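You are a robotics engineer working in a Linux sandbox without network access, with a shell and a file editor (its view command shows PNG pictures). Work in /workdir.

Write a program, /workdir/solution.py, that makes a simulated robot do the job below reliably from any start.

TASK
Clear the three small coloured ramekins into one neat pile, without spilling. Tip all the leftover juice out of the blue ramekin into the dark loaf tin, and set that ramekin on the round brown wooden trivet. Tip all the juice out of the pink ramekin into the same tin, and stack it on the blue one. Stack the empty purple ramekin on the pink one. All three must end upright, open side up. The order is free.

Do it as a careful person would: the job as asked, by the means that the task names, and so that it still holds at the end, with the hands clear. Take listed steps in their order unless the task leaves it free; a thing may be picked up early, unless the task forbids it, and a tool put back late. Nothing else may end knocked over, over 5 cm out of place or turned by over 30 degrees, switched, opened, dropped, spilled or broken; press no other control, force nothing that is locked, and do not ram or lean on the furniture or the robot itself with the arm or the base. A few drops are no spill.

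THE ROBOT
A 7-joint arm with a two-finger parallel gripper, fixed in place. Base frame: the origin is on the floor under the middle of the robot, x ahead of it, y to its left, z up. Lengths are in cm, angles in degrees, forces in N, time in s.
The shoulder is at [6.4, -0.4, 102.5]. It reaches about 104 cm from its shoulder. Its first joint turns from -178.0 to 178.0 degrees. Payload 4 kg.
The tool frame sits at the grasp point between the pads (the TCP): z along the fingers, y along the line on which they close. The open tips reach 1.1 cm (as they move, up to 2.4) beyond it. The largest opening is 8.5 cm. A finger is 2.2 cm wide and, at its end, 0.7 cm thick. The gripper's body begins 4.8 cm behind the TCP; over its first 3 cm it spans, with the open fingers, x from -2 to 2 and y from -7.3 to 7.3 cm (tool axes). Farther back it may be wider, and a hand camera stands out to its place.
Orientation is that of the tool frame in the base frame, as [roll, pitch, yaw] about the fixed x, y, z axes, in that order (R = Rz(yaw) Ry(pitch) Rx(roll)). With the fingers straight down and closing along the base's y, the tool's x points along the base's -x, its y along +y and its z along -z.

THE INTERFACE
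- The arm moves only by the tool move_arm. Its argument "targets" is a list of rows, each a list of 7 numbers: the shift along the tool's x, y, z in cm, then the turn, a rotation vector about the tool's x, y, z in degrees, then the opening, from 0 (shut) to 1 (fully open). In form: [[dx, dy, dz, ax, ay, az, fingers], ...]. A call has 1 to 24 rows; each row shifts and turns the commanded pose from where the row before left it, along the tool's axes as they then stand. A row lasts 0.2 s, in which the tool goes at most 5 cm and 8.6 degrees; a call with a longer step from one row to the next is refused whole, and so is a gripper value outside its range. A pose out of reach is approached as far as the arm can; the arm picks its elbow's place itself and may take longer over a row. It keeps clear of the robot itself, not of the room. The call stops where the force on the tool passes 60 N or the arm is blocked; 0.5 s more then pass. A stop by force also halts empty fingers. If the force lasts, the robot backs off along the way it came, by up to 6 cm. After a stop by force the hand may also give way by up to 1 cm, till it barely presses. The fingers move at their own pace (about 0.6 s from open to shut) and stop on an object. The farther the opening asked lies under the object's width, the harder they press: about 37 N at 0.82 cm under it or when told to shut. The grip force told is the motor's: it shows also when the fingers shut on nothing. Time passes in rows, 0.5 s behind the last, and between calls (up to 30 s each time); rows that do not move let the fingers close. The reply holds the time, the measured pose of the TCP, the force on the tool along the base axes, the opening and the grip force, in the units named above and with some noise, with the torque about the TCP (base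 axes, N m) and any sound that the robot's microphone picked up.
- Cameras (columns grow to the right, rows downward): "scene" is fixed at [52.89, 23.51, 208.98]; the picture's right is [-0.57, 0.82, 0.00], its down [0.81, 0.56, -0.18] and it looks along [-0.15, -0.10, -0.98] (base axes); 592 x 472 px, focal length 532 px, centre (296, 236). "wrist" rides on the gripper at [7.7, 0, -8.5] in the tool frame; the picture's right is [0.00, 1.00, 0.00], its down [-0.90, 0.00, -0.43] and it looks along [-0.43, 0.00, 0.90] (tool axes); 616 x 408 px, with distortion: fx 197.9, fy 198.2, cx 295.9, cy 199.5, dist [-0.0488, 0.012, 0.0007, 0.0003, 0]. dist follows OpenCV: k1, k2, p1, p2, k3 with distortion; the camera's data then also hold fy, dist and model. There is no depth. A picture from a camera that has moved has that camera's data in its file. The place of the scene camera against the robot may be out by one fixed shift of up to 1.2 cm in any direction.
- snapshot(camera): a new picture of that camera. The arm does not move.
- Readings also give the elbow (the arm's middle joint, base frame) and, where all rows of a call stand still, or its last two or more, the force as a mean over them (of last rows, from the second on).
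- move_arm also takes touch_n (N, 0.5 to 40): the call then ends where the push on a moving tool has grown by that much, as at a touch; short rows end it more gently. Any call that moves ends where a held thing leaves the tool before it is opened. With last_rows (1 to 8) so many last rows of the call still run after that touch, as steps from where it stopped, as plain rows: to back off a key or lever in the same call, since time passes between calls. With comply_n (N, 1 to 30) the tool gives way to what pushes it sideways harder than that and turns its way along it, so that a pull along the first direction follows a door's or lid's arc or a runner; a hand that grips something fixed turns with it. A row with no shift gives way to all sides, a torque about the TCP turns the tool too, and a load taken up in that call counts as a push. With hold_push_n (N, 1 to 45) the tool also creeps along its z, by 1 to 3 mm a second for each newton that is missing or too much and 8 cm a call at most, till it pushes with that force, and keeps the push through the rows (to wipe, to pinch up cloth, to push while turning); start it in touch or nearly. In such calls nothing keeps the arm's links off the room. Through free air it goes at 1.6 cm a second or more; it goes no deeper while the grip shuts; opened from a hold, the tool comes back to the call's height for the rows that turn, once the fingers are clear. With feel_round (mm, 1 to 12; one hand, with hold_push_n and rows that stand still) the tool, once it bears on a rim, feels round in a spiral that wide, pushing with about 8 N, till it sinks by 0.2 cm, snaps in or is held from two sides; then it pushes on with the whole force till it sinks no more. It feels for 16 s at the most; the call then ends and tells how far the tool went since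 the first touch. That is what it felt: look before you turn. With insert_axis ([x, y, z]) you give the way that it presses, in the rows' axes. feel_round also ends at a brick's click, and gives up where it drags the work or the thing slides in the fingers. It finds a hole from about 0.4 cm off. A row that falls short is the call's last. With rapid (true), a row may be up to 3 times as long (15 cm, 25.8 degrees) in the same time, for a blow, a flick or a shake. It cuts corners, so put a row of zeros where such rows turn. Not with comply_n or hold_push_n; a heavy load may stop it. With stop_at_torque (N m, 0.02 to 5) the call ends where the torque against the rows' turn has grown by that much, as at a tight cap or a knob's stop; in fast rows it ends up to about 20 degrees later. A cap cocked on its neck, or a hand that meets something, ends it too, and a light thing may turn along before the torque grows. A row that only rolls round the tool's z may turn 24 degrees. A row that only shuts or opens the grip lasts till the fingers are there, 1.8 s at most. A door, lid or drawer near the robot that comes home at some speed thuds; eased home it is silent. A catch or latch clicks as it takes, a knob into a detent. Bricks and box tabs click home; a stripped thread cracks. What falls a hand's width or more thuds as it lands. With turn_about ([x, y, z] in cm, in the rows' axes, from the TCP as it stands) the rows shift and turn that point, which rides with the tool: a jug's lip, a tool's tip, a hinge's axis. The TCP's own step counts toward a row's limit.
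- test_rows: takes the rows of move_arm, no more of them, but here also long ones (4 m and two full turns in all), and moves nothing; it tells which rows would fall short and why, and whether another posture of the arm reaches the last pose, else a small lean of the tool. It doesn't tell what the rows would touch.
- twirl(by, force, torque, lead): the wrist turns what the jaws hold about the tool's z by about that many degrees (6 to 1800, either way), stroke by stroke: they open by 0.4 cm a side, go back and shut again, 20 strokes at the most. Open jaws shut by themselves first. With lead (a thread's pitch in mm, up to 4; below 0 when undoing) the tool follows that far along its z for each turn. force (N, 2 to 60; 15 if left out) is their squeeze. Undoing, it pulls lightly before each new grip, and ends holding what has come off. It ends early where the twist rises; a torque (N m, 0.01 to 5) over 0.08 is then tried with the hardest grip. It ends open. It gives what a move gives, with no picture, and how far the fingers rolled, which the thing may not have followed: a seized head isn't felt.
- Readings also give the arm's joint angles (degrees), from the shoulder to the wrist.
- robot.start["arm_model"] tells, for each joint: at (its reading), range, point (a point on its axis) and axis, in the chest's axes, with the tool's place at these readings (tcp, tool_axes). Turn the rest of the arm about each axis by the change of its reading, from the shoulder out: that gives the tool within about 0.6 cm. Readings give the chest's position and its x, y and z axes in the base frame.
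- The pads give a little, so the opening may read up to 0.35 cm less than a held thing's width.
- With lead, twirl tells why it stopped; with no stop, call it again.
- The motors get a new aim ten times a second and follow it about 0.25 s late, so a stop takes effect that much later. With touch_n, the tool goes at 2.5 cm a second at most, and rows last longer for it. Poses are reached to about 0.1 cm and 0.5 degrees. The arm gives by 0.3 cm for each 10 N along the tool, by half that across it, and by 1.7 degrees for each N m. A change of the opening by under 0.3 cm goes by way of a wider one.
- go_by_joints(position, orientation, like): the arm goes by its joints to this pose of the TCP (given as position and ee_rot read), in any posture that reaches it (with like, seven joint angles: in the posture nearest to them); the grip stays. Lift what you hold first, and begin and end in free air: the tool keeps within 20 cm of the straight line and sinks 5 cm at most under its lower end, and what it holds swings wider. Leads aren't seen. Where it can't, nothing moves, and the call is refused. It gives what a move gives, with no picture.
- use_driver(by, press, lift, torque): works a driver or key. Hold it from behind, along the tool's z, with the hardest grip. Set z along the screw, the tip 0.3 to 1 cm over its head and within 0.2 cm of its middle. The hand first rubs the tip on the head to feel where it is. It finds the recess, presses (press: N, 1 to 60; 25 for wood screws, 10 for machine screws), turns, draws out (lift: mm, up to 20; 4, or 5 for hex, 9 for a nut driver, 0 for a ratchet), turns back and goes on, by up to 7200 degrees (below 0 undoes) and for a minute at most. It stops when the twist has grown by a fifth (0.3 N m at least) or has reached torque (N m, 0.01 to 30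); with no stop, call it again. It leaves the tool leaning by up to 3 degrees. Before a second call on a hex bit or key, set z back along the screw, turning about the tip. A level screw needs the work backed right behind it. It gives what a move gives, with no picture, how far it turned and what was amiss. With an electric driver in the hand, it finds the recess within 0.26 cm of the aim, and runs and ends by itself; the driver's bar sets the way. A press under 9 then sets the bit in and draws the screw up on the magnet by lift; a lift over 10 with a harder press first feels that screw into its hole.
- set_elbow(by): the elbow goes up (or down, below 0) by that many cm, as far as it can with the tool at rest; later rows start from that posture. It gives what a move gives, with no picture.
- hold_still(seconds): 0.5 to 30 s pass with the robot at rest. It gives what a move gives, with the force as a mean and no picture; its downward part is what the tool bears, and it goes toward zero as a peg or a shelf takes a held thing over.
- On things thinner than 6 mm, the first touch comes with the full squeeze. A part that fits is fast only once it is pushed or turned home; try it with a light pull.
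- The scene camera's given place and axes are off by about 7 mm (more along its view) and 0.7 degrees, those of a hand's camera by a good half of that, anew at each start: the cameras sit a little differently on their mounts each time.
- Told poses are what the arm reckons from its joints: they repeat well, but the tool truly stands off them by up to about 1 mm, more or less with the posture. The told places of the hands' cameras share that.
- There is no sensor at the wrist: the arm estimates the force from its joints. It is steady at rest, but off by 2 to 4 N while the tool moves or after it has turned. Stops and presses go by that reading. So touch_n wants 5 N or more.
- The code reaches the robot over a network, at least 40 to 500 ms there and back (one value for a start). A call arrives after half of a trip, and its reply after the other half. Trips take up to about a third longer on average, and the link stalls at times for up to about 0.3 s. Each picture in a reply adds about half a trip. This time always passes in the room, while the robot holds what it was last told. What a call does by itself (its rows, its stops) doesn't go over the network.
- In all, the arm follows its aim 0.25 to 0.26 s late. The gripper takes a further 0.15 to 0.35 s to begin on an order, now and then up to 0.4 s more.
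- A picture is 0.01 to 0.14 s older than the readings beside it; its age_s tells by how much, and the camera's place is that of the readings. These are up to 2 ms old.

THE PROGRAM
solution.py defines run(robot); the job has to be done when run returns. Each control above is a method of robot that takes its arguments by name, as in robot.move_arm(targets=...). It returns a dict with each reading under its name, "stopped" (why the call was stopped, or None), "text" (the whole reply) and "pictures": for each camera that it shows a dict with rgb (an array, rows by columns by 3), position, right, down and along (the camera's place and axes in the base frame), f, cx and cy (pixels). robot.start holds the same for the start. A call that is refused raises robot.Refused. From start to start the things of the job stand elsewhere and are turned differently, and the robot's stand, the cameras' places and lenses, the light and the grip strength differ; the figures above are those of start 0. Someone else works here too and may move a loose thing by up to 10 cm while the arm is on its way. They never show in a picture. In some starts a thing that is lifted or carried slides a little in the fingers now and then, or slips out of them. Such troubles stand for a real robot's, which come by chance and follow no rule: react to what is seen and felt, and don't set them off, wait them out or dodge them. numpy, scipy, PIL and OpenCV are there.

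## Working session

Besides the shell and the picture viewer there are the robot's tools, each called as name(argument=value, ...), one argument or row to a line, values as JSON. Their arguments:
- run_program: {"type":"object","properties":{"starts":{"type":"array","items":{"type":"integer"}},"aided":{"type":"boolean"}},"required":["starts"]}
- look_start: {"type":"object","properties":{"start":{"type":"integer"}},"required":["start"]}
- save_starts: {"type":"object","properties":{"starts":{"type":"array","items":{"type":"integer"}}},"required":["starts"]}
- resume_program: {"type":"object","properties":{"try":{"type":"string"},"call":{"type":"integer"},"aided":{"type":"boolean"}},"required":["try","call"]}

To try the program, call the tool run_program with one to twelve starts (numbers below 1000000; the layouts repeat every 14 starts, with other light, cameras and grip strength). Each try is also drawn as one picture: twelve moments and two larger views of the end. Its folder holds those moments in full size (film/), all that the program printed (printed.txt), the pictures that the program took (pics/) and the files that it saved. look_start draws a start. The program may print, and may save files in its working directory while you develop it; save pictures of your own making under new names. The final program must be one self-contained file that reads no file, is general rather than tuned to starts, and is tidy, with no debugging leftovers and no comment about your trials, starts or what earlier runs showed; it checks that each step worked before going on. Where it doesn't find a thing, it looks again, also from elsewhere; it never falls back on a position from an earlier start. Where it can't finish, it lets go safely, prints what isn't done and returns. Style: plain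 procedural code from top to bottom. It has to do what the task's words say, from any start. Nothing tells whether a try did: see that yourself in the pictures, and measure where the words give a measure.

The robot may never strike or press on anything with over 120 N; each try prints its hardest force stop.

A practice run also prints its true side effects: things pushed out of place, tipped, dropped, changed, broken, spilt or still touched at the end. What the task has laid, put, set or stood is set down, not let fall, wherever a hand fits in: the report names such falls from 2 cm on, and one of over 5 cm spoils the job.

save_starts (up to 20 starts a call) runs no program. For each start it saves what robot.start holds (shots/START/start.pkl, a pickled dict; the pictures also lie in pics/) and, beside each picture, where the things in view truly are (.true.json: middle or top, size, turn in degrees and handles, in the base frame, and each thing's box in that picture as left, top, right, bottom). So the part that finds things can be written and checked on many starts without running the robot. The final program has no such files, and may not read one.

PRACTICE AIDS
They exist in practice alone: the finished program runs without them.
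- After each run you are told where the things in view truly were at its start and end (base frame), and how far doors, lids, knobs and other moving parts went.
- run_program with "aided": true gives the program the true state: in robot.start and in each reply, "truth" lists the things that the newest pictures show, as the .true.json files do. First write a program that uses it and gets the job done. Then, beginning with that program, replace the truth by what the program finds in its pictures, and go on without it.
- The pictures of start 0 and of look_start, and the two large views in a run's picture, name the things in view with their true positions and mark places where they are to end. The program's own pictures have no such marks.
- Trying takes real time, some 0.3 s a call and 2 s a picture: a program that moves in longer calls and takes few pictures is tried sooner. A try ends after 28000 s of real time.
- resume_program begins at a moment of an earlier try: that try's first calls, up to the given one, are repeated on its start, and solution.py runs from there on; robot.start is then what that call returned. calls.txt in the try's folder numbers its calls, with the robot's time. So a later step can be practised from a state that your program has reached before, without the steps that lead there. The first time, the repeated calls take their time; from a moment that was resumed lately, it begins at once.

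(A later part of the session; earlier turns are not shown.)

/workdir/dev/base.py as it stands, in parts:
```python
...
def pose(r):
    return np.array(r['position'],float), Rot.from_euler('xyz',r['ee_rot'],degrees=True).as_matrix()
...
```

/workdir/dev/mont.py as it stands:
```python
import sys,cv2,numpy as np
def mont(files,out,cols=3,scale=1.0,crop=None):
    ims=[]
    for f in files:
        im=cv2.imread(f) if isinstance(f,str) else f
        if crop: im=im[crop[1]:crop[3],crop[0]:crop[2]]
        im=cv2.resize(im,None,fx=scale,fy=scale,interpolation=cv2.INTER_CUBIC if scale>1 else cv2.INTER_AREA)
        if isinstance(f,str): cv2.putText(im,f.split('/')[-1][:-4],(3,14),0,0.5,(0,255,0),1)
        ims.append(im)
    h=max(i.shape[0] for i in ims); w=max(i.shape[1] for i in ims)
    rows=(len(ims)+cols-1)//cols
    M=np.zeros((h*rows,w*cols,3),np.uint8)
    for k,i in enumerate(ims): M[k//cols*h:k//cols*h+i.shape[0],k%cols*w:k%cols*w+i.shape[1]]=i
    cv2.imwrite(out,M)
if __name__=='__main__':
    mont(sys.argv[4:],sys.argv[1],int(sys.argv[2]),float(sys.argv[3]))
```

run_program(
  starts=[14,15,16,17,18,19,20],
  aided=true,
)

```text
start 14: the program ran to its end; ended at 26 s after 23 calls; force stops 0; side effects: none; picture: runs/005_start14/film.png
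truly, at the start (base frame, cm): ramekin middle [71.0, -2.7, 93.3], turned 6.0 degrees; loaf tin middle [43.0, 41.7, 94.5], turned 29.0 degrees; wood slice trivet top [53.0, -32.0, 92.8], turned -90.0 degrees; ramekin middle [39.6, 4.7, 93.3], turned 154.0 degrees; ramekin middle [51.4, -11.2, 93.3], turned -146.0 degrees; wood slice trivet middle [53.0, -32.0, 91.9], turned -90.0 degrees; lid middle [70.3, -13.5, 114.1], turned -152.0 degrees; cream carton middle [70.3, -13.5, 102.6], turned -152.0 degrees
truly, at the end (base frame, cm): ramekin middle [71.0, -2.7, 93.3], turned 6.0 degrees; loaf tin middle [43.0, 41.7, 94.5], turned 29.0 degrees; wood slice trivet top [53.0, -32.0, 92.8], turned -90.0 degrees; ramekin middle [39.6, 4.7, 93.3], turned 154.0 degrees; ramekin middle [51.4, -11.2, 93.3], turned -146.0 degrees; small milk bottle middle [74.3, 12.3, 100.0], turned 178.0 degrees; orange bottle cap middle [74.3, 12.3, 108.5], turned 178.0 degrees; cream carton middle [70.3, -13.5, 102.6], turned -152.0 degrees; lid middle [70.3, -13.5, 114.1], turned -152.0 degrees; small milk bottle middle [79.0, 18.3, 100.0], turned -128.0 degrees; wood slice trivet middle [53.0, -32.0, 91.9], turned -90.0 degrees; orange bottle cap middle [79.0, 18.3, 108.5], turned -128.0 degrees
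[107.6, 109.4]}, {'name': 'small milk bottle', 'centre': [74.3, 12.3, 100.0], 'size': [6.3, 6.2, 18.0], 'yaw': 178.0, 'tilt': 0, 'foot_top_z': [91.0, 109.0]}, {'name': 'small milk bottle', 'centre': [79.0, 18.3, 100.0], 'size': [6.3, 6.2, 18.0], 'yaw': -128.0, 'tilt': 0, 'foot_top_z': [91.0, 109.0]}], 'pictures': {}}
{'stopped': None, 'text': 'every row is in reach', 'every row is in reach': '', 'truth': [{'name': 'ramekin', 'centre': [71.0, -2.7, 93.3], 'size': [9.0, 8.8, 4.6], 'yaw': 6.0, 'tilt': 0, 'foot_top_z': [91.0, 95.6]}, {'name': 'loaf tin', 'centre': [43.0, 41.7, 94.5], 'size': [25.0, 13.0, 7.0], 'yaw': 29.0, 'tilt': 0, 'foot_top_z': [91.0, 98.0]}, {'name': 'wood slice trivet', 'top': [53.0, -32.0, 92.8], 'size': [12.0, 12.0], 'yaw': -90.0}, {'name': 'ramekin', 'centre': [39.6, 4.7, 93.3], 'size': [9.0, 8.8, 4.6], 'yaw': 154.0, 'tilt': 0, 'foot_top_z': [91.0, 95.6]}, {'name': 'ramekin', 'centre': [51.4, -11.2, 93.3], 'size': [9.0, 8.8, 4.6], 'yaw': -146.0, 'tilt': 0, 'foot_top_z': [91.0, 95.6]}, {'name': 'lid', 'centre': [70.3, -13.5, 114.1], 'size': [2.7, 2.7, 1.1], 'yaw': -152.0, 'tilt': 0, 'foot_top_z': [113.5, 114.6]}, {'name': 'orange bottle cap', 'centre': [74.3, 12.3, 108.5], 'size': [4.1, 4.1, 1.8], 'yaw': 178.0, 'tilt': 0, 'foot_top_z': [107.6, 109.4]}, {'name': 'cream carton', 'centre': [70.3, -13.5, 102.6], 'size': [6.9, 6.9, 23.3], 'yaw': -152.0, 'tilt': 0, 'foot_top_z': [91.0, 114.3]}, {'name': 'orange bottle cap', 'centre': [79.0, 18.3, 108.5], 'size': [4.1, 4.1, 1.8], 'yaw': -128.0, 'tilt': 0, 'foot_top_z': [107.6, 109.4]}, {'name': 'small milk bottle', 'centre': [74.3, 12.3, 100.0], 'size': [6.3, 6.2, 18.0], 'yaw': 178.0, 'tilt': 0, 'foot_top_z': [91.0, 109.0]}, {'name': 'small milk bottle', 'centre': [79.0, 18.3, 100.0], 'size': [6.3, 6.2, 18.0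], 'yaw': -128.0, 'tilt': 0, 'foot_top_z': [91.0, 109.0]}], 'pictures': {}}
go [ 36.14   5.71 118.  ] err [0.03 0.14 0.01] 0.53 F [0.9, 7.0, -2.4] [-1.09, 0.47, -0.13] op 3.01 0.1 [2.9, -14.3, 0.8, 97.4, -8.8, 78.9, 38.4] t 18.8
go [ 40.     8.28 118.  ] err [-0.05 -0.01 -0.08] 0.15 F [1.0, 6.6, -2.2] [-0.99, 0.3, -0.1] op 3.01 0.1 [-2.6, 1.8, -34.8, 84.1, 21.2, 91.6, -70.4] t 22.5
go [ 38.15   8.   108.  ] err [ 0.02 -0.09  0.05] 0.23 F [1.2, 8.0, -1.8] [-1.07, 0.39, -0.41] op 3.01 0.0 [-4.6, -7.9, -27.0, 109.9, 11.4, 62.8, -36.1] t 24.4
go [ 37.11   7.31 102.  ] err [0.01 0.05 0.09] 0.28 F [1.0, 6.5, 0.6] [-1.05, 0.57, -0.18] op 3.01 0.2 [-1.7, -9.5, -18.1, 123.1, 4.5, 46.8, -8.4] t 25.8

start 15: the program ran to its end; ended at 31 s after 23 calls; force stops 0; side effects: none; picture: runs/005_start15/film.png
truly, at the start (base frame, cm): ramekin middle [71.0, 0.5, 93.3], turned -169.0 degrees; loaf tin middle [64.0, 20.0, 94.5], turned 16.0 degrees; wood slice trivet top [63.0, -32.0, 92.8], turned -90.0 degrees; ramekin middle [52.2, 3.7, 93.3], turned -88.0 degrees; ramekin middle [57.7, -15.3, 93.3], turned 107.0 degrees; lid middle [80.3, -13.5, 114.1], turned -152.0 degrees
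truly, at the end (base frame, cm): ramekin middle [71.0, 0.5, 93.3], turned -169.0 degrees; loaf tin middle [64.0, 20.0, 94.5], turned 16.0 degrees; wood slice trivet top [63.0, -32.0, 92.8], turned -90.0 degrees; ramekin middle [52.2, 3.7, 93.3], turned -88.0 degrees; ramekin middle [57.7, -15.3, 93.3], turned 107.0 degrees; small milk bottle middle [84.3, 12.3, 100.0], turned 178.0 degrees; orange bottle cap middle [84.3, 12.3, 108.5], turned 178.0 degrees; cream carton middle [80.3, -13.5, 102.6], turned -152.0 degrees; lid middle [80.3, -13.5, 114.1], turned -152.0 degrees; small milk bottle middle [89.0, 18.4, 100.0], turned -128.0 degrees; orange bottle cap middle [89.0, 18.4, 108.5], turned -128.0 degrees; wood slice trivet middle [63.0, -32.0, 91.9], turned -90.0 degrees
': [107.6, 109.4]}, {'name': 'cream carton', 'centre': [80.3, -13.5, 102.6], 'size': [6.9, 6.9, 23.3], 'yaw': -152.0, 'tilt': 0, 'foot_top_z': [91.0, 114.3]}, {'name': 'small milk bottle', 'centre': [84.3, 12.3, 100.0], 'size': [6.3, 6.2, 18.0], 'yaw': 178.0, 'tilt': 0, 'foot_top_z': [91.0, 109.0]}, {'name': 'orange bottle cap', 'centre': [89.0, 18.4, 108.5], 'size': [4.1, 4.1, 1.8], 'yaw': -128.0, 'tilt': 0, 'foot_top_z': [107.6, 109.4]}], 'pictures': {}}
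{'stopped': None, 'text': 'every row is in reach', 'every row is in reach': '', 'truth': [{'name': 'ramekin', 'centre': [71.0, 0.5, 93.3], 'size': [9.0, 8.8, 4.6], 'yaw': -169.0, 'tilt': 0, 'foot_top_z': [91.0, 95.6]}, {'name': 'loaf tin', 'centre': [64.0, 20.0, 94.5], 'size': [25.0, 13.0, 7.0], 'yaw': 16.0, 'tilt': 0, 'foot_top_z': [91.0, 98.0]}, {'name': 'wood slice trivet', 'top': [63.0, -32.0, 92.8], 'size': [12.0, 12.0], 'yaw': -90.0}, {'name': 'ramekin', 'centre': [52.2, 3.7, 93.3], 'size': [9.0, 8.8, 4.6], 'yaw': -88.0, 'tilt': 0, 'foot_top_z': [91.0, 95.6]}, {'name': 'ramekin', 'centre': [57.7, -15.3, 93.3], 'size': [9.0, 8.8, 4.6], 'yaw': 107.0, 'tilt': 0, 'foot_top_z': [91.0, 95.6]}, {'name': 'lid', 'centre': [80.3, -13.5, 114.1], 'size': [2.7, 2.7, 1.1], 'yaw': -152.0, 'tilt': 0, 'foot_top_z': [113.5, 114.6]}, {'name': 'orange bottle cap', 'centre': [84.3, 12.3, 108.5], 'size': [4.1, 4.1, 1.8], 'yaw': 178.0, 'tilt': 0, 'foot_top_z': [107.6, 109.4]}, {'name': 'cream carton', 'centre': [80.3, -13.5, 102.6], 'size': [6.9, 6.9, 23.3], 'yaw': -152.0, 'tilt': 0, 'foot_top_z': [91.0, 114.3]}, {'name': 'small milk bottle', 'centre': [84.3, 12.3, 100.0], 'size': [6.3, 6.2, 18.0], 'yaw': 178.0, 'tilt': 0, 'foot_top_z': [91.0, 109.0]}, {'name': 'orange bottle cap', 'centre': [89.0, 18.4, 108.5], 'size': [4.1, 4.1, 1.8], 'yaw': -128.0, 'tilt': 0, 'foot_top_z': [107.6, 109.4]}], 'pictures': {}}
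go [ 48.74   4.71 118.  ] err [ 0.08 -0.02  0.02] 0.31 F [-1.6, 0.1, 1.4] [-0.1, -0.24, 0.06] op 3.0 0.0 [-4.1, 2.8, -2.9, 82.7, -10.5, 76.8, 42.6] t 22.3
go [ 52.6    7.28 118.  ] err [-0.03  0.07 -0.09] 0.18 F [-2.1, 0.4, 0.6] [-0.22, -0.39, 0.05] op 3.0 0.0 [18.3, 16.0, -4.4, 66.7, 20.6, 91.0, -60.1] t 26.3
go [ 50.75   7.   108.  ] err [-0.04 -0.02  0.06] 0.17 F [-2.0, 1.0, 0.8] [-0.26, -0.15, 0.16] op 3.0 0.0 [10.4, 8.1, -7.8, 95.0, 15.7, 61.8, -32.8] t 28.5
go [ 49.71   6.31 102.  ] err [ 0.01 -0.07  0.03] 0.28 F [-1.6, 0.4, 1.5] [-0.07, -0.23, -0.01] op 3.0 0.1 [3.1, 7.3, -8.9, 107.6, 7.9, 45.6, -5.5] t 30.3

start 16: the program ran to its end; ended at 27 s after 23 calls; force stops 0; side effects: none; picture: runs/005_start16/film.png
truly, at the start (base frame, cm): ramekin middle [63.3, -17.6, 93.3], turned 74.0 degrees; loaf tin middle [45.3, 37.7, 94.5], turned 86.0 degrees; wood slice trivet top [58.0, -37.0, 92.8], turned -90.0 degrees; ramekin middle [45.3, 11.6, 93.3], turned -37.0 degrees; ramekin middle [58.3, -1.4, 93.3], turned -17.0 degrees
truly, at the end (base frame, cm): ramekin middle [63.3, -17.6, 93.3], turned 74.0 degrees; loaf tin middle [45.3, 37.7, 94.5], turned 86.0 degrees; wood slice trivet top [58.0, -37.0, 92.8], turned -90.0 degrees; ramekin middle [45.3, 11.6, 93.3], turned -37.0 degrees; ramekin middle [58.3, -1.4, 93.3], turned -17.0 degrees; small milk bottle middle [79.3, 7.3, 100.0], turned 178.0 degrees; orange bottle cap middle [79.3, 7.3, 108.5], turned 178.0 degrees; small milk bottle middle [84.0, 13.4, 100.0], turned -128.0 degrees
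 [91.0, 109.0]}, {'name': 'cream carton', 'centre': [75.3, -18.5, 102.6], 'size': [6.9, 6.9, 23.3], 'yaw': -152.0, 'tilt': 0, 'foot_top_z': [91.0, 114.3]}, {'name': 'small milk bottle', 'centre': [84.0, 13.4, 100.0], 'size': [6.3, 6.2, 18.0], 'yaw': -128.0, 'tilt': 0, 'foot_top_z': [91.0, 109.0]}], 'pictures': {}}
{'stopped': None, 'text': 'every row is in reach', 'every row is in reach': '', 'truth': [{'name': 'ramekin', 'centre': [63.3, -17.6, 93.3], 'size': [9.0, 8.8, 4.6], 'yaw': 74.0, 'tilt': 0, 'foot_top_z': [91.0, 95.6]}, {'name': 'loaf tin', 'centre': [45.3, 37.7, 94.5], 'size': [25.0, 13.0, 7.0], 'yaw': 86.0, 'tilt': 0, 'foot_top_z': [91.0, 98.0]}, {'name': 'wood slice trivet', 'top': [58.0, -37.0, 92.8], 'size': [12.0, 12.0], 'yaw': -90.0}, {'name': 'ramekin', 'centre': [45.3, 11.6, 93.3], 'size': [9.0, 8.8, 4.6], 'yaw': -37.0, 'tilt': 0, 'foot_top_z': [91.0, 95.6]}, {'name': 'ramekin', 'centre': [58.3, -1.4, 93.3], 'size': [9.0, 8.8, 4.6], 'yaw': -17.0, 'tilt': 0, 'foot_top_z': [91.0, 95.6]}, {'name': 'orange bottle cap', 'centre': [79.3, 7.3, 108.5], 'size': [4.1, 4.1, 1.8], 'yaw': 178.0, 'tilt': 0, 'foot_top_z': [107.6, 109.4]}, {'name': 'lid', 'centre': [75.3, -18.5, 114.1], 'size': [2.7, 2.7, 1.1], 'yaw': -152.0, 'tilt': 0, 'foot_top_z': [113.5, 114.6]}, {'name': 'orange bottle cap', 'centre': [84.0, 13.4, 108.5], 'size': [4.1, 4.1, 1.8], 'yaw': -128.0, 'tilt': 0, 'foot_top_z': [107.6, 109.4]}, {'name': 'small milk bottle', 'centre': [79.3, 7.3, 100.0], 'size': [6.3, 6.2, 18.0], 'yaw': 178.0, 'tilt': 0, 'foot_top_z': [91.0, 109.0]}, {'name': 'cream carton', 'centre': [75.3, -18.5, 102.6], 'size': [6.9, 6.9, 23.3], 'yaw': -152.0, 'tilt': 0, 'foot_top_z': [91.0, 114.3]}, {'name': 'small milk bottle', 'centre': [84.0, 13.4, 100.0], 'size': [6.3, 6.2, 18.0], 'yaw':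 -128.0, 'tilt': 0, 'foot_top_z': [91.0, 109.0]}], 'pictures': {}}
go [ 41.84  12.61 118.  ] err [0.01 0.03 0.11] 0.25 F [0.6, 0.2, -0.8] [-0.12, -0.26, 0.24] op 3.04 0.2 [4.8, -5.0, -9.0, 89.9, -6.4, 75.6, 27.2] t 19.2
go [ 45.7   15.18 118.  ] err [0.08 0.02 0.  ] 0.44 F [-0.2, -0.2, -0.9] [-0.09, -0.24, -0.09] op 3.04 0.1 [20.8, 13.9, -20.3, 70.3, 25.3, 96.4, -77.3] t 23.0
go [ 43.85  14.9  108.  ] err [-0.02 -0.03 -0.01] 0.28 F [1.2, 0.7, -0.7] [-0.21, -0.13, 0.26] op 3.04 0.1 [13.3, 4.8, -22.4, 99.3, 20.7, 65.8, -51.3] t 25.0
go [ 42.81  14.21 102.  ] err [-0.09 -0.03  0.04] 0.3 F [1.5, -0.7, -0.4] [0.18, -0.05, 0.26] op 3.04 0.1 [8.1, 2.6, -21.2, 112.9, 14.6, 47.9, -26.6] t 26.7

start 17: the program ran to its end; ended at 28 s after 23 calls; force stops 0; side effects: none; picture: runs/005_start17/film.png
truly, at the start (base frame, cm): ramekin middle [66.2, -2.6, 93.3], turned -167.0 degrees; loaf tin middle [43.2, 28.9, 94.5], turned -35.0 degrees; wood slice trivet top [53.0, -37.0, 92.8], turned -90.0 degrees; ramekin middle [42.1, -6.2, 93.3], turned 111.0 degrees; ramekin middle [44.9, -20.0, 93.3], turned -85.0 degrees
truly, at the end (base frame, cm): ramekin middle [66.2, -2.6, 93.3], turned -167.0 degrees; loaf tin middle [43.2, 28.9, 94.5], turned -35.0 degrees; wood slice trivet top [53.0, -37.0, 92.8], turned -90.0 degrees; ramekin middle [42.1, -6.2, 93.3], turned 111.0 degrees; ramekin middle [44.9, -20.0, 93.3], turned -85.0 degrees; cream carton middle [70.3, -18.5, 102.6], turned -152.0 degrees; lid middle [70.3, -18.5, 114.1], turned -152.0 degrees; small milk bottle middle [74.3, 7.3, 100.0], turned 178.0 degrees; orange bottle cap middle [74.3, 7.3, 108.5], turned 178.0 degrees; wood slice trivet middle [53.0, -37.0, 91.9], turned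 -90.0 degrees; small milk bottle middle [79.0, 13.3, 100.0], turned -128.0 degrees; orange bottle cap middle [79.0, 13.3, 108.5], turned -128.0 degrees
91.0, 109.0]}, {'name': 'cream carton', 'centre': [70.3, -18.5, 102.6], 'size': [6.9, 6.9, 23.3], 'yaw': -152.0, 'tilt': 0, 'foot_top_z': [91.0, 114.3]}, {'name': 'small milk bottle', 'centre': [79.0, 13.3, 100.0], 'size': [6.3, 6.2, 18.0], 'yaw': -128.0, 'tilt': 0, 'foot_top_z': [91.0, 109.0]}], 'pictures': {}}
{'stopped': None, 'text': 'every row is in reach', 'every row is in reach': '', 'truth': [{'name': 'ramekin', 'centre': [66.2, -2.6, 93.3], 'size': [9.0, 8.8, 4.6], 'yaw': -167.0, 'tilt': 0, 'foot_top_z': [91.0, 95.6]}, {'name': 'loaf tin', 'centre': [43.2, 28.9, 94.5], 'size': [25.0, 13.0, 7.0], 'yaw': -35.0, 'tilt': 0, 'foot_top_z': [91.0, 98.0]}, {'name': 'wood slice trivet', 'top': [53.0, -37.0, 92.8], 'size': [12.0, 12.0], 'yaw': -90.0}, {'name': 'ramekin', 'centre': [42.1, -6.2, 93.3], 'size': [9.0, 8.8, 4.6], 'yaw': 111.0, 'tilt': 0, 'foot_top_z': [91.0, 95.6]}, {'name': 'ramekin', 'centre': [44.9, -20.0, 93.3], 'size': [9.0, 8.8, 4.6], 'yaw': -85.0, 'tilt': 0, 'foot_top_z': [91.0, 95.6]}, {'name': 'orange bottle cap', 'centre': [74.3, 7.3, 108.5], 'size': [4.1, 4.1, 1.8], 'yaw': 178.0, 'tilt': 0, 'foot_top_z': [107.6, 109.4]}, {'name': 'lid', 'centre': [70.3, -18.5, 114.1], 'size': [2.7, 2.7, 1.1], 'yaw': -152.0, 'tilt': 0, 'foot_top_z': [113.5, 114.6]}, {'name': 'orange bottle cap', 'centre': [79.0, 13.3, 108.5], 'size': [4.1, 4.1, 1.8], 'yaw': -128.0, 'tilt': 0, 'foot_top_z': [107.6, 109.4]}, {'name': 'small milk bottle', 'centre': [74.3, 7.3, 100.0], 'size': [6.3, 6.2, 18.0], 'yaw': 178.0, 'tilt': 0, 'foot_top_z': [91.0, 109.0]}, {'name': 'cream carton', 'centre': [70.3, -18.5, 102.6], 'size': [6.9, 6.9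, 23.3], 'yaw': -152.0, 'tilt': 0, 'foot_top_z': [91.0, 114.3]}, {'name': 'small milk bottle', 'centre': [79.0, 13.3, 100.0], 'size': [6.3, 6.2, 18.0], 'yaw': -128.0, 'tilt': 0, 'foot_top_z': [91.0, 109.0]}], 'pictures': {}}
go [ 38.64  -5.19 118.  ] err [0.05 0.01 0.04] 0.36 F [0.0, 0.8, -0.5] [0.11, -0.11, 0.06] op 3.0 0.0 [-9.9, -8.5, 11.4, 92.9, -13.8, 82.3, 62.1] t 20.5
go [ 42.5   -2.62 118.  ] err [-0.01 -0.02 -0.02] 0.31 F [-0.8, -0.4, -0.4] [0.08, -0.23, 0.11] op 3.0 0.1 [-10.7, -1.0, -20.5, 86.4, 17.1, 84.6, -49.1] t 24.3
go [ 40.65  -2.9  108.  ] err [ 0.02 -0.03  0.02] 0.24 F [0.2, -3.6, 1.0] [0.71, 0.04, 0.19] op 3.0 0.2 [-11.7, -8.1, -11.6, 111.0, 6.8, 58.0, -11.9] t 26.5
go [ 39.61  -3.59 102.  ] err [-0.01  0.01 -0.05] 0.15 F [0.8, -1.7, 0.5] [0.47, -0.08, 0.25] op 3.0 0.1 [-9.8, -7.3, -0.8, 122.3, -4.1, 45.0, 22.2] t 28.1

start 18: the program ran to its end; ended at 33 s after 23 calls; force stops 0; side effects: none; picture: runs/005_start18/film.png
truly, at the start (base frame, cm): ramekin middle [69.4, -7.1, 93.3], turned -86.0 degrees; loaf tin middle [66.0, 32.7, 94.5], turned 162.0 degrees; wood slice trivet top [63.0, -27.0, 92.8], turned -90.0 degrees; ramekin middle [47.9, 9.6, 93.3], turned -154.0 degrees; ramekin middle [52.6, -7.9, 93.3], turned 174.0 degrees
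truly, at the end (base frame, cm): ramekin middle [69.4, -7.1, 93.3], turned -86.0 degrees; loaf tin middle [66.0, 32.7, 94.5], turned 162.0 degrees; wood slice trivet top [63.0, -27.0, 92.8], turned -90.0 degrees; ramekin middle [47.9, 9.6, 93.3], turned -154.0 degrees; ramekin middle [52.6, -7.9, 93.3], turned 174.0 degrees; small milk bottle middle [84.3, 17.3, 100.0], turned 178.0 degrees; orange bottle cap middle [84.3, 17.3, 108.5], turned 178.0 degrees; cream carton middle [80.3, -8.5, 102.6], turned -152.0 degrees; lid middle [80.3, -8.5, 114.1], turned -152.0 degrees; wood slice trivet middle [63.0, -27.0, 91.9], turned -90.0 degrees
: [91.0, 114.3]}, {'name': 'orange bottle cap', 'centre': [84.3, 17.3, 108.5], 'size': [4.1, 4.1, 1.8], 'yaw': 178.0, 'tilt': 0, 'foot_top_z': [107.6, 109.4]}, {'name': 'small milk bottle', 'centre': [84.3, 17.3, 100.0], 'size': [6.3, 6.2, 18.0], 'yaw': 178.0, 'tilt': 0, 'foot_top_z': [91.0, 109.0]}, {'name': 'orange bottle cap', 'centre': [89.0, 23.4, 108.5], 'size': [4.1, 4.1, 1.8], 'yaw': -128.0, 'tilt': 0, 'foot_top_z': [107.6, 109.4]}], 'pictures': {}}
{'stopped': None, 'text': 'every row is in reach', 'every row is in reach': '', 'truth': [{'name': 'ramekin', 'centre': [69.4, -7.1, 93.3], 'size': [9.0, 8.8, 4.6], 'yaw': -86.0, 'tilt': 0, 'foot_top_z': [91.0, 95.6]}, {'name': 'loaf tin', 'centre': [66.0, 32.7, 94.5], 'size': [25.0, 13.0, 7.0], 'yaw': 162.0, 'tilt': 0, 'foot_top_z': [91.0, 98.0]}, {'name': 'wood slice trivet', 'top': [63.0, -27.0, 92.8], 'size': [12.0, 12.0], 'yaw': -90.0}, {'name': 'ramekin', 'centre': [47.9, 9.6, 93.3], 'size': [9.0, 8.8, 4.6], 'yaw': -154.0, 'tilt': 0, 'foot_top_z': [91.0, 95.6]}, {'name': 'ramekin', 'centre': [52.6, -7.9, 93.3], 'size': [9.0, 8.8, 4.6], 'yaw': 174.0, 'tilt': 0, 'foot_top_z':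 [91.0, 95.6]}, {'name': 'lid', 'centre': [80.3, -8.5, 114.1], 'size': [2.7, 2.7, 1.1], 'yaw': -152.0, 'tilt': 0, 'foot_top_z': [113.5, 114.6]}, {'name': 'cream carton', 'centre': [80.3, -8.5, 102.6], 'size': [6.9, 6.9, 23.3], 'yaw': -152.0, 'tilt': 0, 'foot_top_z': [91.0, 114.3]}, {'name': 'orange bottle cap', 'centre': [84.3, 17.3, 108.5], 'size': [4.1, 4.1, 1.8], 'yaw': 178.0, 'tilt': 0, 'foot_top_z': [107.6, 109.4]}, {'name': 'small milk bottle', 'centre': [84.3, 17.3, 100.0], 'size': [6.3, 6.2, 18.0], 'yaw': 178.0, 'tilt': 0, 'foot_top_z': [91.0, 109.0]}, {'name': 'orange bottle cap', 'centre': [89.0, 23.4, 108.5], 'size': [4.1, 4.1, 1.8], 'yaw': -128.0, 'tilt': 0, 'foot_top_z': [107.6, 109.4]}], 'pictures': {}}
go [ 44.44  10.61 118.  ] err [-0.02 -0.02  0.05] 0.59 F [2.0, 3.1, 1.6] [-0.36, 0.31, 0.47] op 2.99 0.1 [2.1, -2.1, -7.3, 87.5, -7.6, 75.7, 32.4] t 24.1
go [ 48.3   13.18 118.  ] err [ 0.06 -0.01 -0.03] 0.34 F [1.9, 3.7, 1.4] [-0.44, 0.31, 0.38] op 2.99 0.0 [21.0, 15.0, -14.4, 68.5, 24.1, 94.9, -72.0] t 28.2
go [ 46.45  12.9  108.  ] err [ 0.01 -0.02  0.07] 0.23 F [2.7, 2.7, 2.1] [-0.32, 0.36, 0.45] op 2.99 0.0 [13.2, 6.2, -17.1, 97.5, 19.4, 64.4, -45.8] t 30.6
go [ 45.41  12.21 102.  ] err [-0.1  -0.03  0.02] 0.07 F [3.0, 2.8, 2.1] [-0.24, 0.35, 0.56] op 2.99 0.0 [7.4, 4.3, -16.8, 111.2, 13.4, 46.8, -20.9] t 32.6

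start 19: the program ran to its end; ended at 28 s after 23 calls; force stops 0; side effects: none; picture: runs/005_start19/film.png
truly, at the start (base frame, cm): ramekin middle [60.4, 7.6, 93.3], turned 60.0 degrees; loaf tin middle [52.5, 30.7, 94.5], turned 39.0 degrees; wood slice trivet top [53.0, -27.0, 92.8], turned -90.0 degrees; ramekin middle [47.1, 3.3, 93.3], turned -107.0 degrees; ramekin middle [55.8, -10.0, 93.3], turned -115.0 degrees; lid middle [70.3, -8.5, 114.1], turned -152.0 degrees; orange bottle cap middle [74.3, 17.3, 108.5], turned 178.0 degrees; cream carton middle [70.3, -8.5, 102.6], turned -152.0 degrees
truly, at the end (base frame, cm): ramekin middle [60.4, 7.6, 93.3], turned 60.0 degrees; loaf tin middle [52.5, 30.7, 94.5], turned 39.0 degrees; wood slice trivet top [53.0, -27.0, 92.8], turned -90.0 degrees; ramekin middle [47.1, 3.3, 93.3], turned -107.0 degrees; ramekin middle [55.8, -10.0, 93.3], turned -115.0 degrees; cream carton middle [70.3, -8.5, 102.6], turned -152.0 degrees; small milk bottle middle [74.3, 17.3, 100.0], turned 178.0 degrees; lid middle [70.3, -8.5, 114.1], turned -152.0 degrees; orange bottle cap middle [74.3, 17.3, 108.5], turned 178.0 degrees; wood slice trivet middle [53.0, -27.0, 91.9], turned -90.0 degrees; top right drawer unit drawer middle [57.2, -20.6, 77.9], slid to 0.0 (shut 0.0, open 47.5); small milk bottle middle [79.0, 23.3, 100.0], turned -128.0 degrees; orange bottle cap middle [79.0, 23.3, 108.5], turned -128.0 degrees; orange bottle cap middle [85.8, 22.1, 94.1], turned -165.0 degrees
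truly, parts that move: blender speed dial turns from 0 (shut) to 170 (open) degrees: 0 at the start, 0 to 0 on the way, 0 at the end; top right drawer unit drawer slides from 0 (shut) to 475 (open) mm: 0 at the start, 0 to 0 on the way, 0 at the end
91.0, 109.0]}, {'name': 'wood slice trivet', 'centre': [53.0, -27.0, 91.9], 'size': [16.2, 16.2, 1.8], 'yaw': -90.0, 'tilt': 0, 'foot_top_z': [91.0, 92.8]}], 'pictures': {}}
{'stopped': None, 'text': 'every row is in reach', 'every row is in reach': '', 'truth': [{'name': 'ramekin', 'centre': [60.4, 7.6, 93.3], 'size': [9.0, 8.8, 4.6], 'yaw': 60.0, 'tilt': 0, 'foot_top_z': [91.0, 95.6]}, {'name': 'loaf tin', 'centre': [52.5, 30.7, 94.5], 'size': [25.0, 13.0, 7.0], 'yaw': 39.0, 'tilt': 0, 'foot_top_z': [91.0, 98.0]}, {'name': 'wood slice trivet', 'top': [53.0, -27.0, 92.8], 'size': [12.0, 12.0], 'yaw': -90.0}, {'name': 'ramekin', 'centre': [47.1, 3.3, 93.3], 'size': [9.0, 8.8, 4.6], 'yaw': -107.0, 'tilt': 0, 'foot_top_z': [91.0, 95.6]}, {'name': 'ramekin', 'centre': [55.8, -10.0, 93.3], 'size': [9.0, 8.8, 4.6], 'yaw': -115.0, 'tilt': 0, 'foot_top_z': [91.0, 95.6]}, {'name': 'lid', 'centre': [70.3, -8.5, 114.1], 'size': [2.7, 2.7, 1.1], 'yaw': -152.0, 'tilt': 0, 'foot_top_z': [113.5, 114.6]}, {'name': 'orange bottle cap', 'centre': [74.3, 17.3, 108.5], 'size': [4.1, 4.1, 1.8], 'yaw': 178.0, 'tilt': 0, 'foot_top_z': [107.6, 109.4]}, {'name': 'cream carton', 'centre': [70.3, -8.5, 102.6], 'size': [6.9, 6.9, 23.3], 'yaw': -152.0, 'tilt': 0, 'foot_top_z': [91.0, 114.3]}, {'name': 'orange bottle cap', 'centre': [79.0, 23.3, 108.5], 'size': [4.1, 4.1, 1.8], 'yaw': -128.0, 'tilt': 0, 'foot_top_z': [107.6, 109.4]}, {'name': 'small milk bottle', 'centre': [74.3, 17.3, 100.0], 'size': [6.3, 6.2, 18.0], 'yaw': 178.0, 'tilt': 0, 'foot_top_z':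 [91.0, 109.0]}, {'name': 'small milk bottle', 'centre': [79.0, 23.3, 100.0], 'size': [6.3, 6.2, 18.0], 'yaw': -128.0, 'tilt': 0, 'foot_top_z': [91.0, 109.0]}, {'name': 'wood slice trivet', 'centre': [53.0, -27.0, 91.9], 'size': [16.2, 16.2, 1.8], 'yaw': -90.0, 'tilt': 0, 'foot_top_z': [91.0, 92.8]}], 'pictures': {}}
go [ 43.64   4.31 118.  ] err [ 0.02 -0.05 -0.01] 0.56 F [-1.4, 1.2, 0.1] [-0.07, 0.09, 0.08] op 2.99 0.0 [-2.6, -4.4, 0.1, 89.9, -11.2, 76.9, 44.2] t 20.4
go [ 47.5    6.88 118.  ] err [-0.01  0.01 -0.08] 0.33 F [-0.8, -2.5, 1.1] [0.53, -0.01, 0.19] op 2.99 0.1 [11.4, 9.9, -15.5, 75.1, 22.7, 90.9, -64.5] t 24.2
go [ 45.65   6.6  108.  ] err [-0.02  0.05  0.09] 0.48 F [0.3, -1.4, -1.1] [0.48, 0.14, 0.25] op 2.99 0.0 [4.5, 1.9, -15.5, 101.8, 15.7, 62.0, -35.1] t 26.1
go [ 44.61   5.91 102.  ] err [ 0.04  0.05 -0.07] 0.31 F [-1.8, -0.9, 0.4] [0.31, 0.06, 0.22] op 2.99 0.1 [-0.1, 0.5, -12.1, 115.2, 6.3, 44.4, -4.8] t 27.7

start 20: the program ran to its end; ended at 28 s after 23 calls; force stops 0; side effects: none; picture: runs/005_start20/film.png
truly, at the start (base frame, cm): ramekin middle [68.2, -1.5, 93.3], turned 177.0 degrees; loaf tin middle [52.7, 17.5, 94.5], turned -13.0 degrees; wood slice trivet top [63.0, -32.0, 92.8], turned -90.0 degrees; ramekin middle [51.7, 0.4, 93.3], turned -151.0 degrees; ramekin middle [68.4, -15.5, 93.3], turned 63.0 degrees
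truly, at the end (base frame, cm): ramekin middle [68.2, -1.5, 93.3], turned 177.0 degrees; loaf tin middle [52.7, 17.5, 94.5], turned -13.0 degrees; wood slice trivet top [63.0, -32.0, 92.8], turned -90.0 degrees; ramekin middle [51.7, 0.4, 93.3], turned -151.0 degrees; ramekin middle [68.4, -15.5, 93.3], turned 63.0 degrees; cream carton middle [80.3, -13.5, 102.6], turned -152.0 degrees; lid middle [80.3, -13.5, 114.1], turned -152.0 degrees; wood slice trivet middle [63.0, -32.0, 91.9], turned -90.0 degrees
_z': [107.6, 109.4]}, {'name': 'cream carton', 'centre': [80.3, -13.5, 102.6], 'size': [6.9, 6.9, 23.3], 'yaw': -152.0, 'tilt': 0, 'foot_top_z': [91.0, 114.3]}, {'name': 'small milk bottle', 'centre': [84.3, 12.3, 100.0], 'size': [6.3, 6.2, 18.0], 'yaw': 178.0, 'tilt': 0, 'foot_top_z': [91.0, 109.0]}, {'name': 'orange bottle cap', 'centre': [89.0, 18.4, 108.5], 'size': [4.1, 4.1, 1.8], 'yaw': -128.0, 'tilt': 0, 'foot_top_z': [107.6, 109.4]}], 'pictures': {}}
{'stopped': None, 'text': 'every row is in reach', 'every row is in reach': '', 'truth': [{'name': 'ramekin', 'centre': [68.2, -1.5, 93.3], 'size': [9.0, 8.8, 4.6], 'yaw': 177.0, 'tilt': 0, 'foot_top_z': [91.0, 95.6]}, {'name': 'loaf tin', 'centre': [52.7, 17.5, 94.5], 'size': [25.0, 13.0, 7.0], 'yaw': -13.0, 'tilt': 0, 'foot_top_z': [91.0, 98.0]}, {'name': 'wood slice trivet', 'top': [63.0, -32.0, 92.8], 'size': [12.0, 12.0], 'yaw': -90.0}, {'name': 'ramekin', 'centre': [51.7, 0.4, 93.3], 'size': [9.0, 8.8, 4.6], 'yaw': -151.0, 'tilt': 0, 'foot_top_z': [91.0, 95.6]}, {'name': 'ramekin', 'centre': [68.4, -15.5, 93.3], 'size': [9.0, 8.8, 4.6], 'yaw': 63.0, 'tilt': 0, 'foot_top_z': [91.0, 95.6]}, {'name': 'lid', 'centre': [80.3, -13.5, 114.1], 'size': [2.7, 2.7, 1.1], 'yaw': -152.0, 'tilt': 0, 'foot_top_z': [113.5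, 114.6]}, {'name': 'orange bottle cap', 'centre': [84.3, 12.3, 108.5], 'size': [4.1, 4.1, 1.8], 'yaw': 178.0, 'tilt': 0, 'foot_top_z': [107.6, 109.4]}, {'name': 'cream carton', 'centre': [80.3, -13.5, 102.6], 'size': [6.9, 6.9, 23.3], 'yaw': -152.0, 'tilt': 0, 'foot_top_z': [91.0, 114.3]}, {'name': 'small milk bottle', 'centre': [84.3, 12.3, 100.0], 'size': [6.3, 6.2, 18.0], 'yaw': 178.0, 'tilt': 0, 'foot_top_z': [91.0, 109.0]}, {'name': 'orange bottle cap', 'centre': [89.0, 18.4, 108.5], 'size': [4.1, 4.1, 1.8], 'yaw': -128.0, 'tilt': 0, 'foot_top_z': [107.6, 109.4]}], 'pictures': {}}
go [ 48.24   1.41 118.  ] err [-0.03  0.04 -0.01] 0.17 F [-1.1, 0.4, 4.2] [-0.29, 0.04, 0.18] op 3.0 0.1 [-8.0, 2.3, -1.3, 83.1, -11.8, 78.0, 48.1] t 20.0
go [ 52.1    3.98 118.  ] err [ 0.03 -0.04 -0.05] 0.4 F [-2.4, -0.1, 0.8] [-0.34, -0.44, 0.06] op 3.0 0.0 [13.3, 13.7, -5.1, 69.7, 19.9, 88.9, -56.4] t 23.8
go [ 50.25   3.7  108.  ] err [-0.04 -0.02  0.06] 0.53 F [-0.9, -0.3, 3.8] [-0.27, -0.11, 0.03] op 3.0 0.2 [5.8, 6.4, -7.6, 96.9, 14.5, 60.6, -28.0] t 25.9
go [ 49.21   3.01 102.  ] err [ 0.01  0.   -0.02] 0.15 F [-1.0, -2.0, 2.9] [0.0, -0.26, 0.2] op 3.0 0.2 [-1.6, 5.9, -7.7, 109.3, 4.5, 44.6, 2.0] t 27.5
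```

```bash
cd /workdir; python3 -c "
import pickle,sys,cv2,numpy as np
sys.path.insert(0,'dev')
from mont import mont
ims=[]
for s in [14,18]:
    L=pickle.load(open(f'runs/005_start{s}/log.pkl','rb'))
    P=[l[2]['pictures']['wrist']['rgb'][:,:,::-1].copy() for l in L]
    ims+=[P[0],P[3],np.max(P[:6],0)]
mont(ims,'pics/z.png',3,1)
"
```

```text
(no output)
```

View /workdir/pics/z.png

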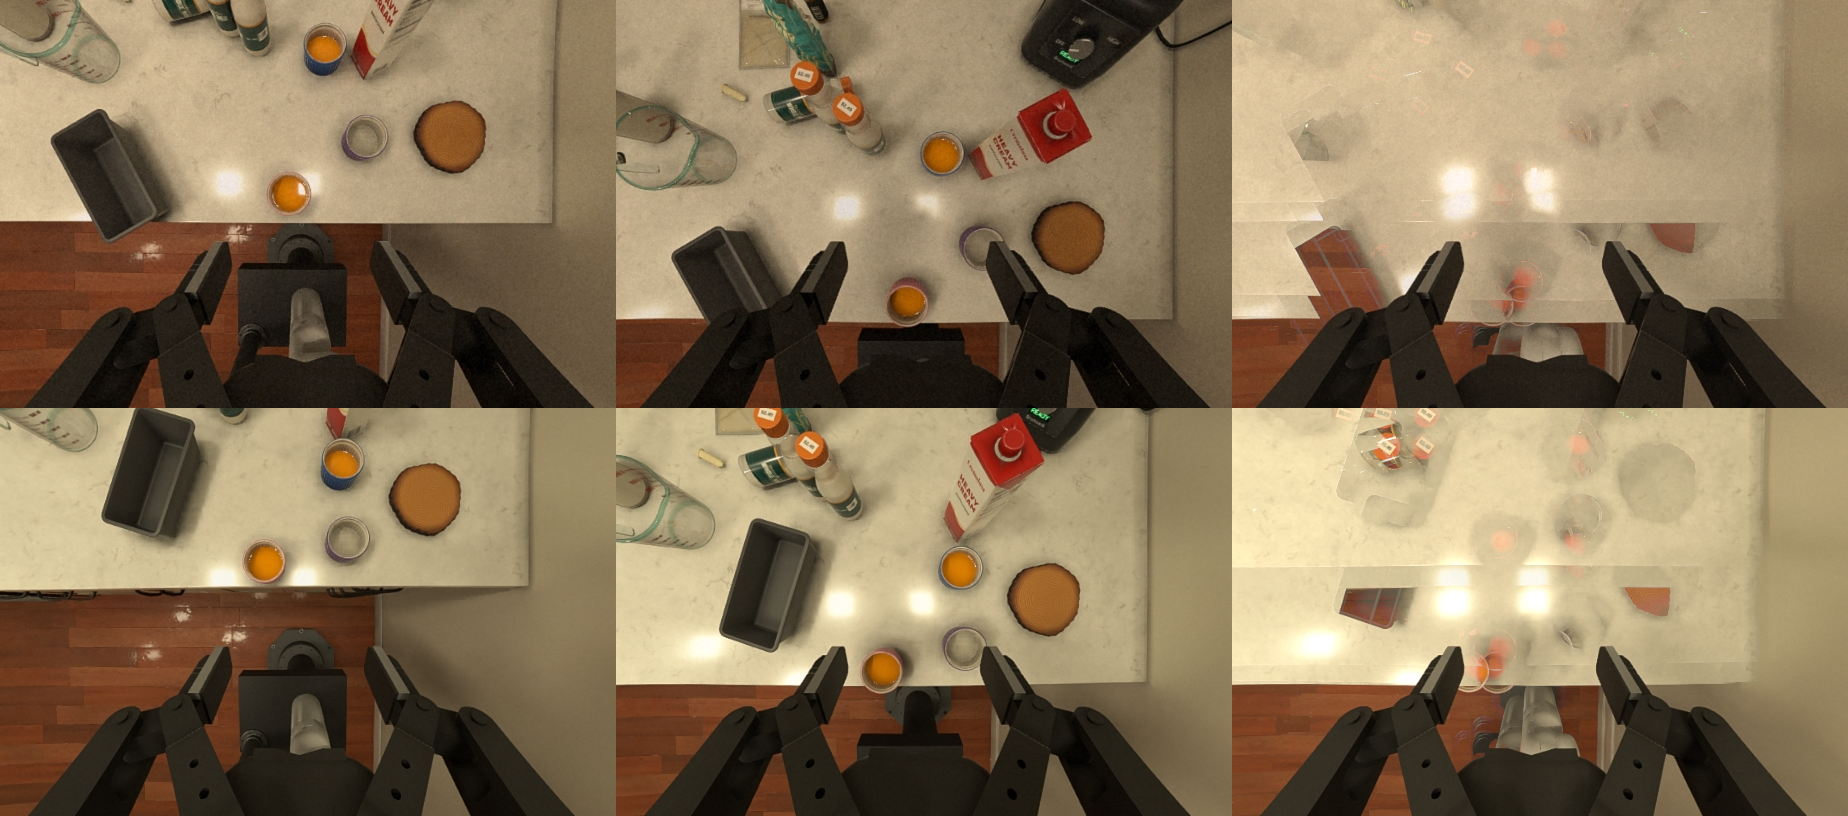

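```bash
cd /workdir/dev; cat > per0.py <<'EOF'
import numpy as np, cv2, pickle
from types import SimpleNamespace as NS
from scipy.optimize import least_squares
from scipy.ndimage import map_coordinates
from scipy.spatial.transform import Rotation as Rot
from base import pose
def make_view(pic):
    K=np.array([[pic['f'],0,pic['cx']],[0,pic.get('fy',pic['f']),pic['cy']],[0,0,1]])
    rgb=cv2.undistort(pic['rgb'],K,np.array(pic['dist'])).astype(np.float32)
    px=rgb[::4,::4].reshape(-1,3); 
    g=px[:,1]; ok=(px.min(1)>0.55*px.max(1))&(px.max(1)<250)
    ok&=g>np.median(g[ok])
    white=np.median(px[ok],0)
    R=np.array([pic['right'],pic['down'],pic['along']]); U,_,V=np.linalg.svd(R)
    return NS(rgb=rgb/white,raw=rgb,white=white,K=K,C=np.array(pic['position'],float),R=U@V)
def project(v,P):
    q=(np.asarray(P)-v.C)@v.R.T@v.K.T
    return q[...,:2]/q[...,2:]
def rays(v,uv):
    return np.c_[uv,np.ones(len(uv))]@np.linalg.inv(v.K).T@v.R
def tint(v,col):
    l=np.log(v.rgb+0.05); a=l[...,0]-l[...,1]; b=l[...,2]-l[...,1]
    return np.clip({'blue':b-a,'pink':a+b,'purple':a+b}[col],0,None)
def sample(img,uv):
    return map_coordinates(img,[uv[...,1],uv[...,0]],order=1)
def rim_edges(v,T,c,Rc,r,w):
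    a=np.linspace(0,2*np.pi,90,endpoint=False)
    d=np.c_[np.cos(a),np.sin(a),0*a]@Rc.T
    p0=project(v,c+r*d); t=project(v,c+r*(d+0.01*np.cross(Rc[:,2],d)))-p0
    n=np.c_[t[:,1],-t[:,0]]; n/=np.linalg.norm(n,axis=1)[:,None]
    n*=np.sign(((project(v,c+(r+.1)*d)-p0)*n).sum(1))[:,None]
    s=np.arange(-w-1,w+1.01,0.25)
    tt=np.c_[n[:,1],-n[:,0]]
    prof=sum(sample(T,p0[:,None]+n[:,None]*s[None,:,None]+k*tt[:,None]) for k in (-1,0,1))/3
    g=prof[:,8:]-prof[:,:-8]; s=s[4:-4]
    k=g.argmax(1); ok=(g.max(1)>0.08)&(k>0)&(k<len(s)-1)
    wgt=np.clip(g-0.7*g.max(1)[:,None],0,None)*(np.abs(s[None]-s[k][:,None])<1.6)
    sk=(wgt*s).sum(1)/(wgt.sum(1)+1e-9)
    return (p0+n*sk[:,None])[ok],g.max(1)[ok]
def resid(v,uv,c,n,r):
    d=rays(v,uv); t=((c-v.C)@n)/(d@n)
    X=v.C+d*t[:,None]-c
    rho=np.linalg.norm(X,axis=1)
    return np.sign(rho-r)*np.linalg.norm(project(v,c+X*(r/rho)[:,None])-uv,axis=1)
EOF
cat > ba.py <<'EOF'
from per0 import *
import json,copy
np.set_printoptions(precision=2,suppress=True,linewidth=200)
OUT={}
for s in range(14,21):
    L=pickle.load(open(f'../runs/005_start{s}/log.pkl','rb'))
    tr=[t['centre'] for t in json.load(open(f'../shots/{s%14}/pics/000_scene.true.json'))['things'] if t['name']=='ramekin']
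    V=[make_view(l[2]['pictures']['wrist']) for l in L]
    TR=[pose(l[3]) for l in L]
    cols=['blue','pink','purple']
    Ts=[{c:tint(v,c) for c in cols} for v in V]
    def adj(v,x):
        return NS(K=v.K,C=v.C+v.R.T@x[:3],R=Rot.from_rotvec(np.radians(x[3:6])).as_matrix()@v.R)
    x=np.r_[np.zeros(6),4.25,0]
    for w in (6,4,2.5,2):
        obs=[]
        for i,v in enumerate(V):
            for c,p in zip(cols,tr):
                p=np.array([p[0],p[1],95.6])
                uv,g=rim_edges(adj(v,x),Ts[i][c],p,np.eye(3),x[6],w)
                if len(uv)>40: obs.append((v,uv,p,i,c))
        f=lambda x:np.concatenate([resid(adj(v,x),uv,p,np.array([0,0,1.]),x[6])-x[7] for v,uv,p,_,_ in obs])
        r=least_squares(f,x,loss='cauchy',f_scale=0.5); x=r.x
    print(s,x,'mad',np.median(np.abs(r.fun)).round(2),len(obs),'white',V[0].white,V[3].white,V[9].white)
    mx=np.max([v.raw.mean(2) for v in V[:6]],0)
    OUT[s]=(x,mx,V[3],TR[3],V)
pickle.dump({k:v[:4] for k,v in OUT.items()},open('ba.pkl','wb'))
EOF
python3 ba.py
```

```text
14 [-0.35 -0.39  0.01  0.02  0.13 -0.25  4.38 -1.32] mad 0.25 22 white [184. 163. 130.] [169. 149. 119.] [191. 170. 136.]
15 [-0.28  0.54  0.39 -0.12 -0.16 -0.89  4.48 -1.51] mad 0.07 5 white [178. 162. 135.] [188. 171. 143.] [188. 171. 143.]
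16 [-0.14 -0.03 -0.6  -0.05  0.24 -0.24  4.44 -1.55] mad 0.13 18 white [215.  194.5 160. ] [209. 189. 157.] [197. 178. 148.]
17 [ 0.23  0.07 -0.02  0.35 -0.5  -0.39  4.46 -1.61] mad 0.08 3 white [193. 180. 149.] [185. 172. 143.] [189. 176. 147.]
18 [-0.11 -0.3  -0.55  0.13  0.06 -0.26  4.4  -1.39] mad 0.17 21 white [187. 170. 132.] [194. 177. 138.] [212. 194. 152.]
19 [-0.75  0.13 -0.04 -0.   -0.14  0.1   4.36 -1.22] mad 0.27 28 white [196. 182. 150.] [188. 175. 144.] [170. 158. 130.]
20 [ 0.1   0.22 -0.64  0.45 -0.05 -0.29  4.44 -1.63] mad 0.12 11 white [198. 179. 144.] [197. 179. 143.] [178. 161. 127.]
```

```bash
cd /workdir/dev; cat > t1.py <<'EOF'
from per0 import *
import json
from mont import mont
ims=[]
for s in (14,15,17):
    L=pickle.load(open(f'../runs/005_start{s}/log.pkl','rb'))
    tr=[t['centre'] for t in json.load(open(f'../shots/{s%14}/pics/000_scene.true.json'))['things'] if t['name']=='ramekin']
    for i,k,col,h in [(3,0,'blue',32),(0,1,'pink',32),(0,2,'purple',32),(9,1,'pink',64)]:
        v=make_view(L[i][2]['pictures']['wrist'])
        u=project(v,[*tr[k][:2],95]).astype(int)
        sl=np.s_[max(0,u[1]-h):u[1]+h,u[0]-h:u[0]+h]
        ims.append(cv2.resize(v.raw[sl][:,:,::-1].astype(np.uint8),(220,220),interpolation=cv2.INTER_NEAREST))
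        ims.append(cv2.resize(cv2.cvtColor(np.clip(tint(v,col)[sl]*400,0,255).astype(np.uint8),cv2.COLOR_GRAY2BGR),(220,220),interpolation=cv2.INTER_NEAREST))
mont(ims,'../pics/z.png',8,1)
EOF
python3 t1.py
```

```text
(no output)
```

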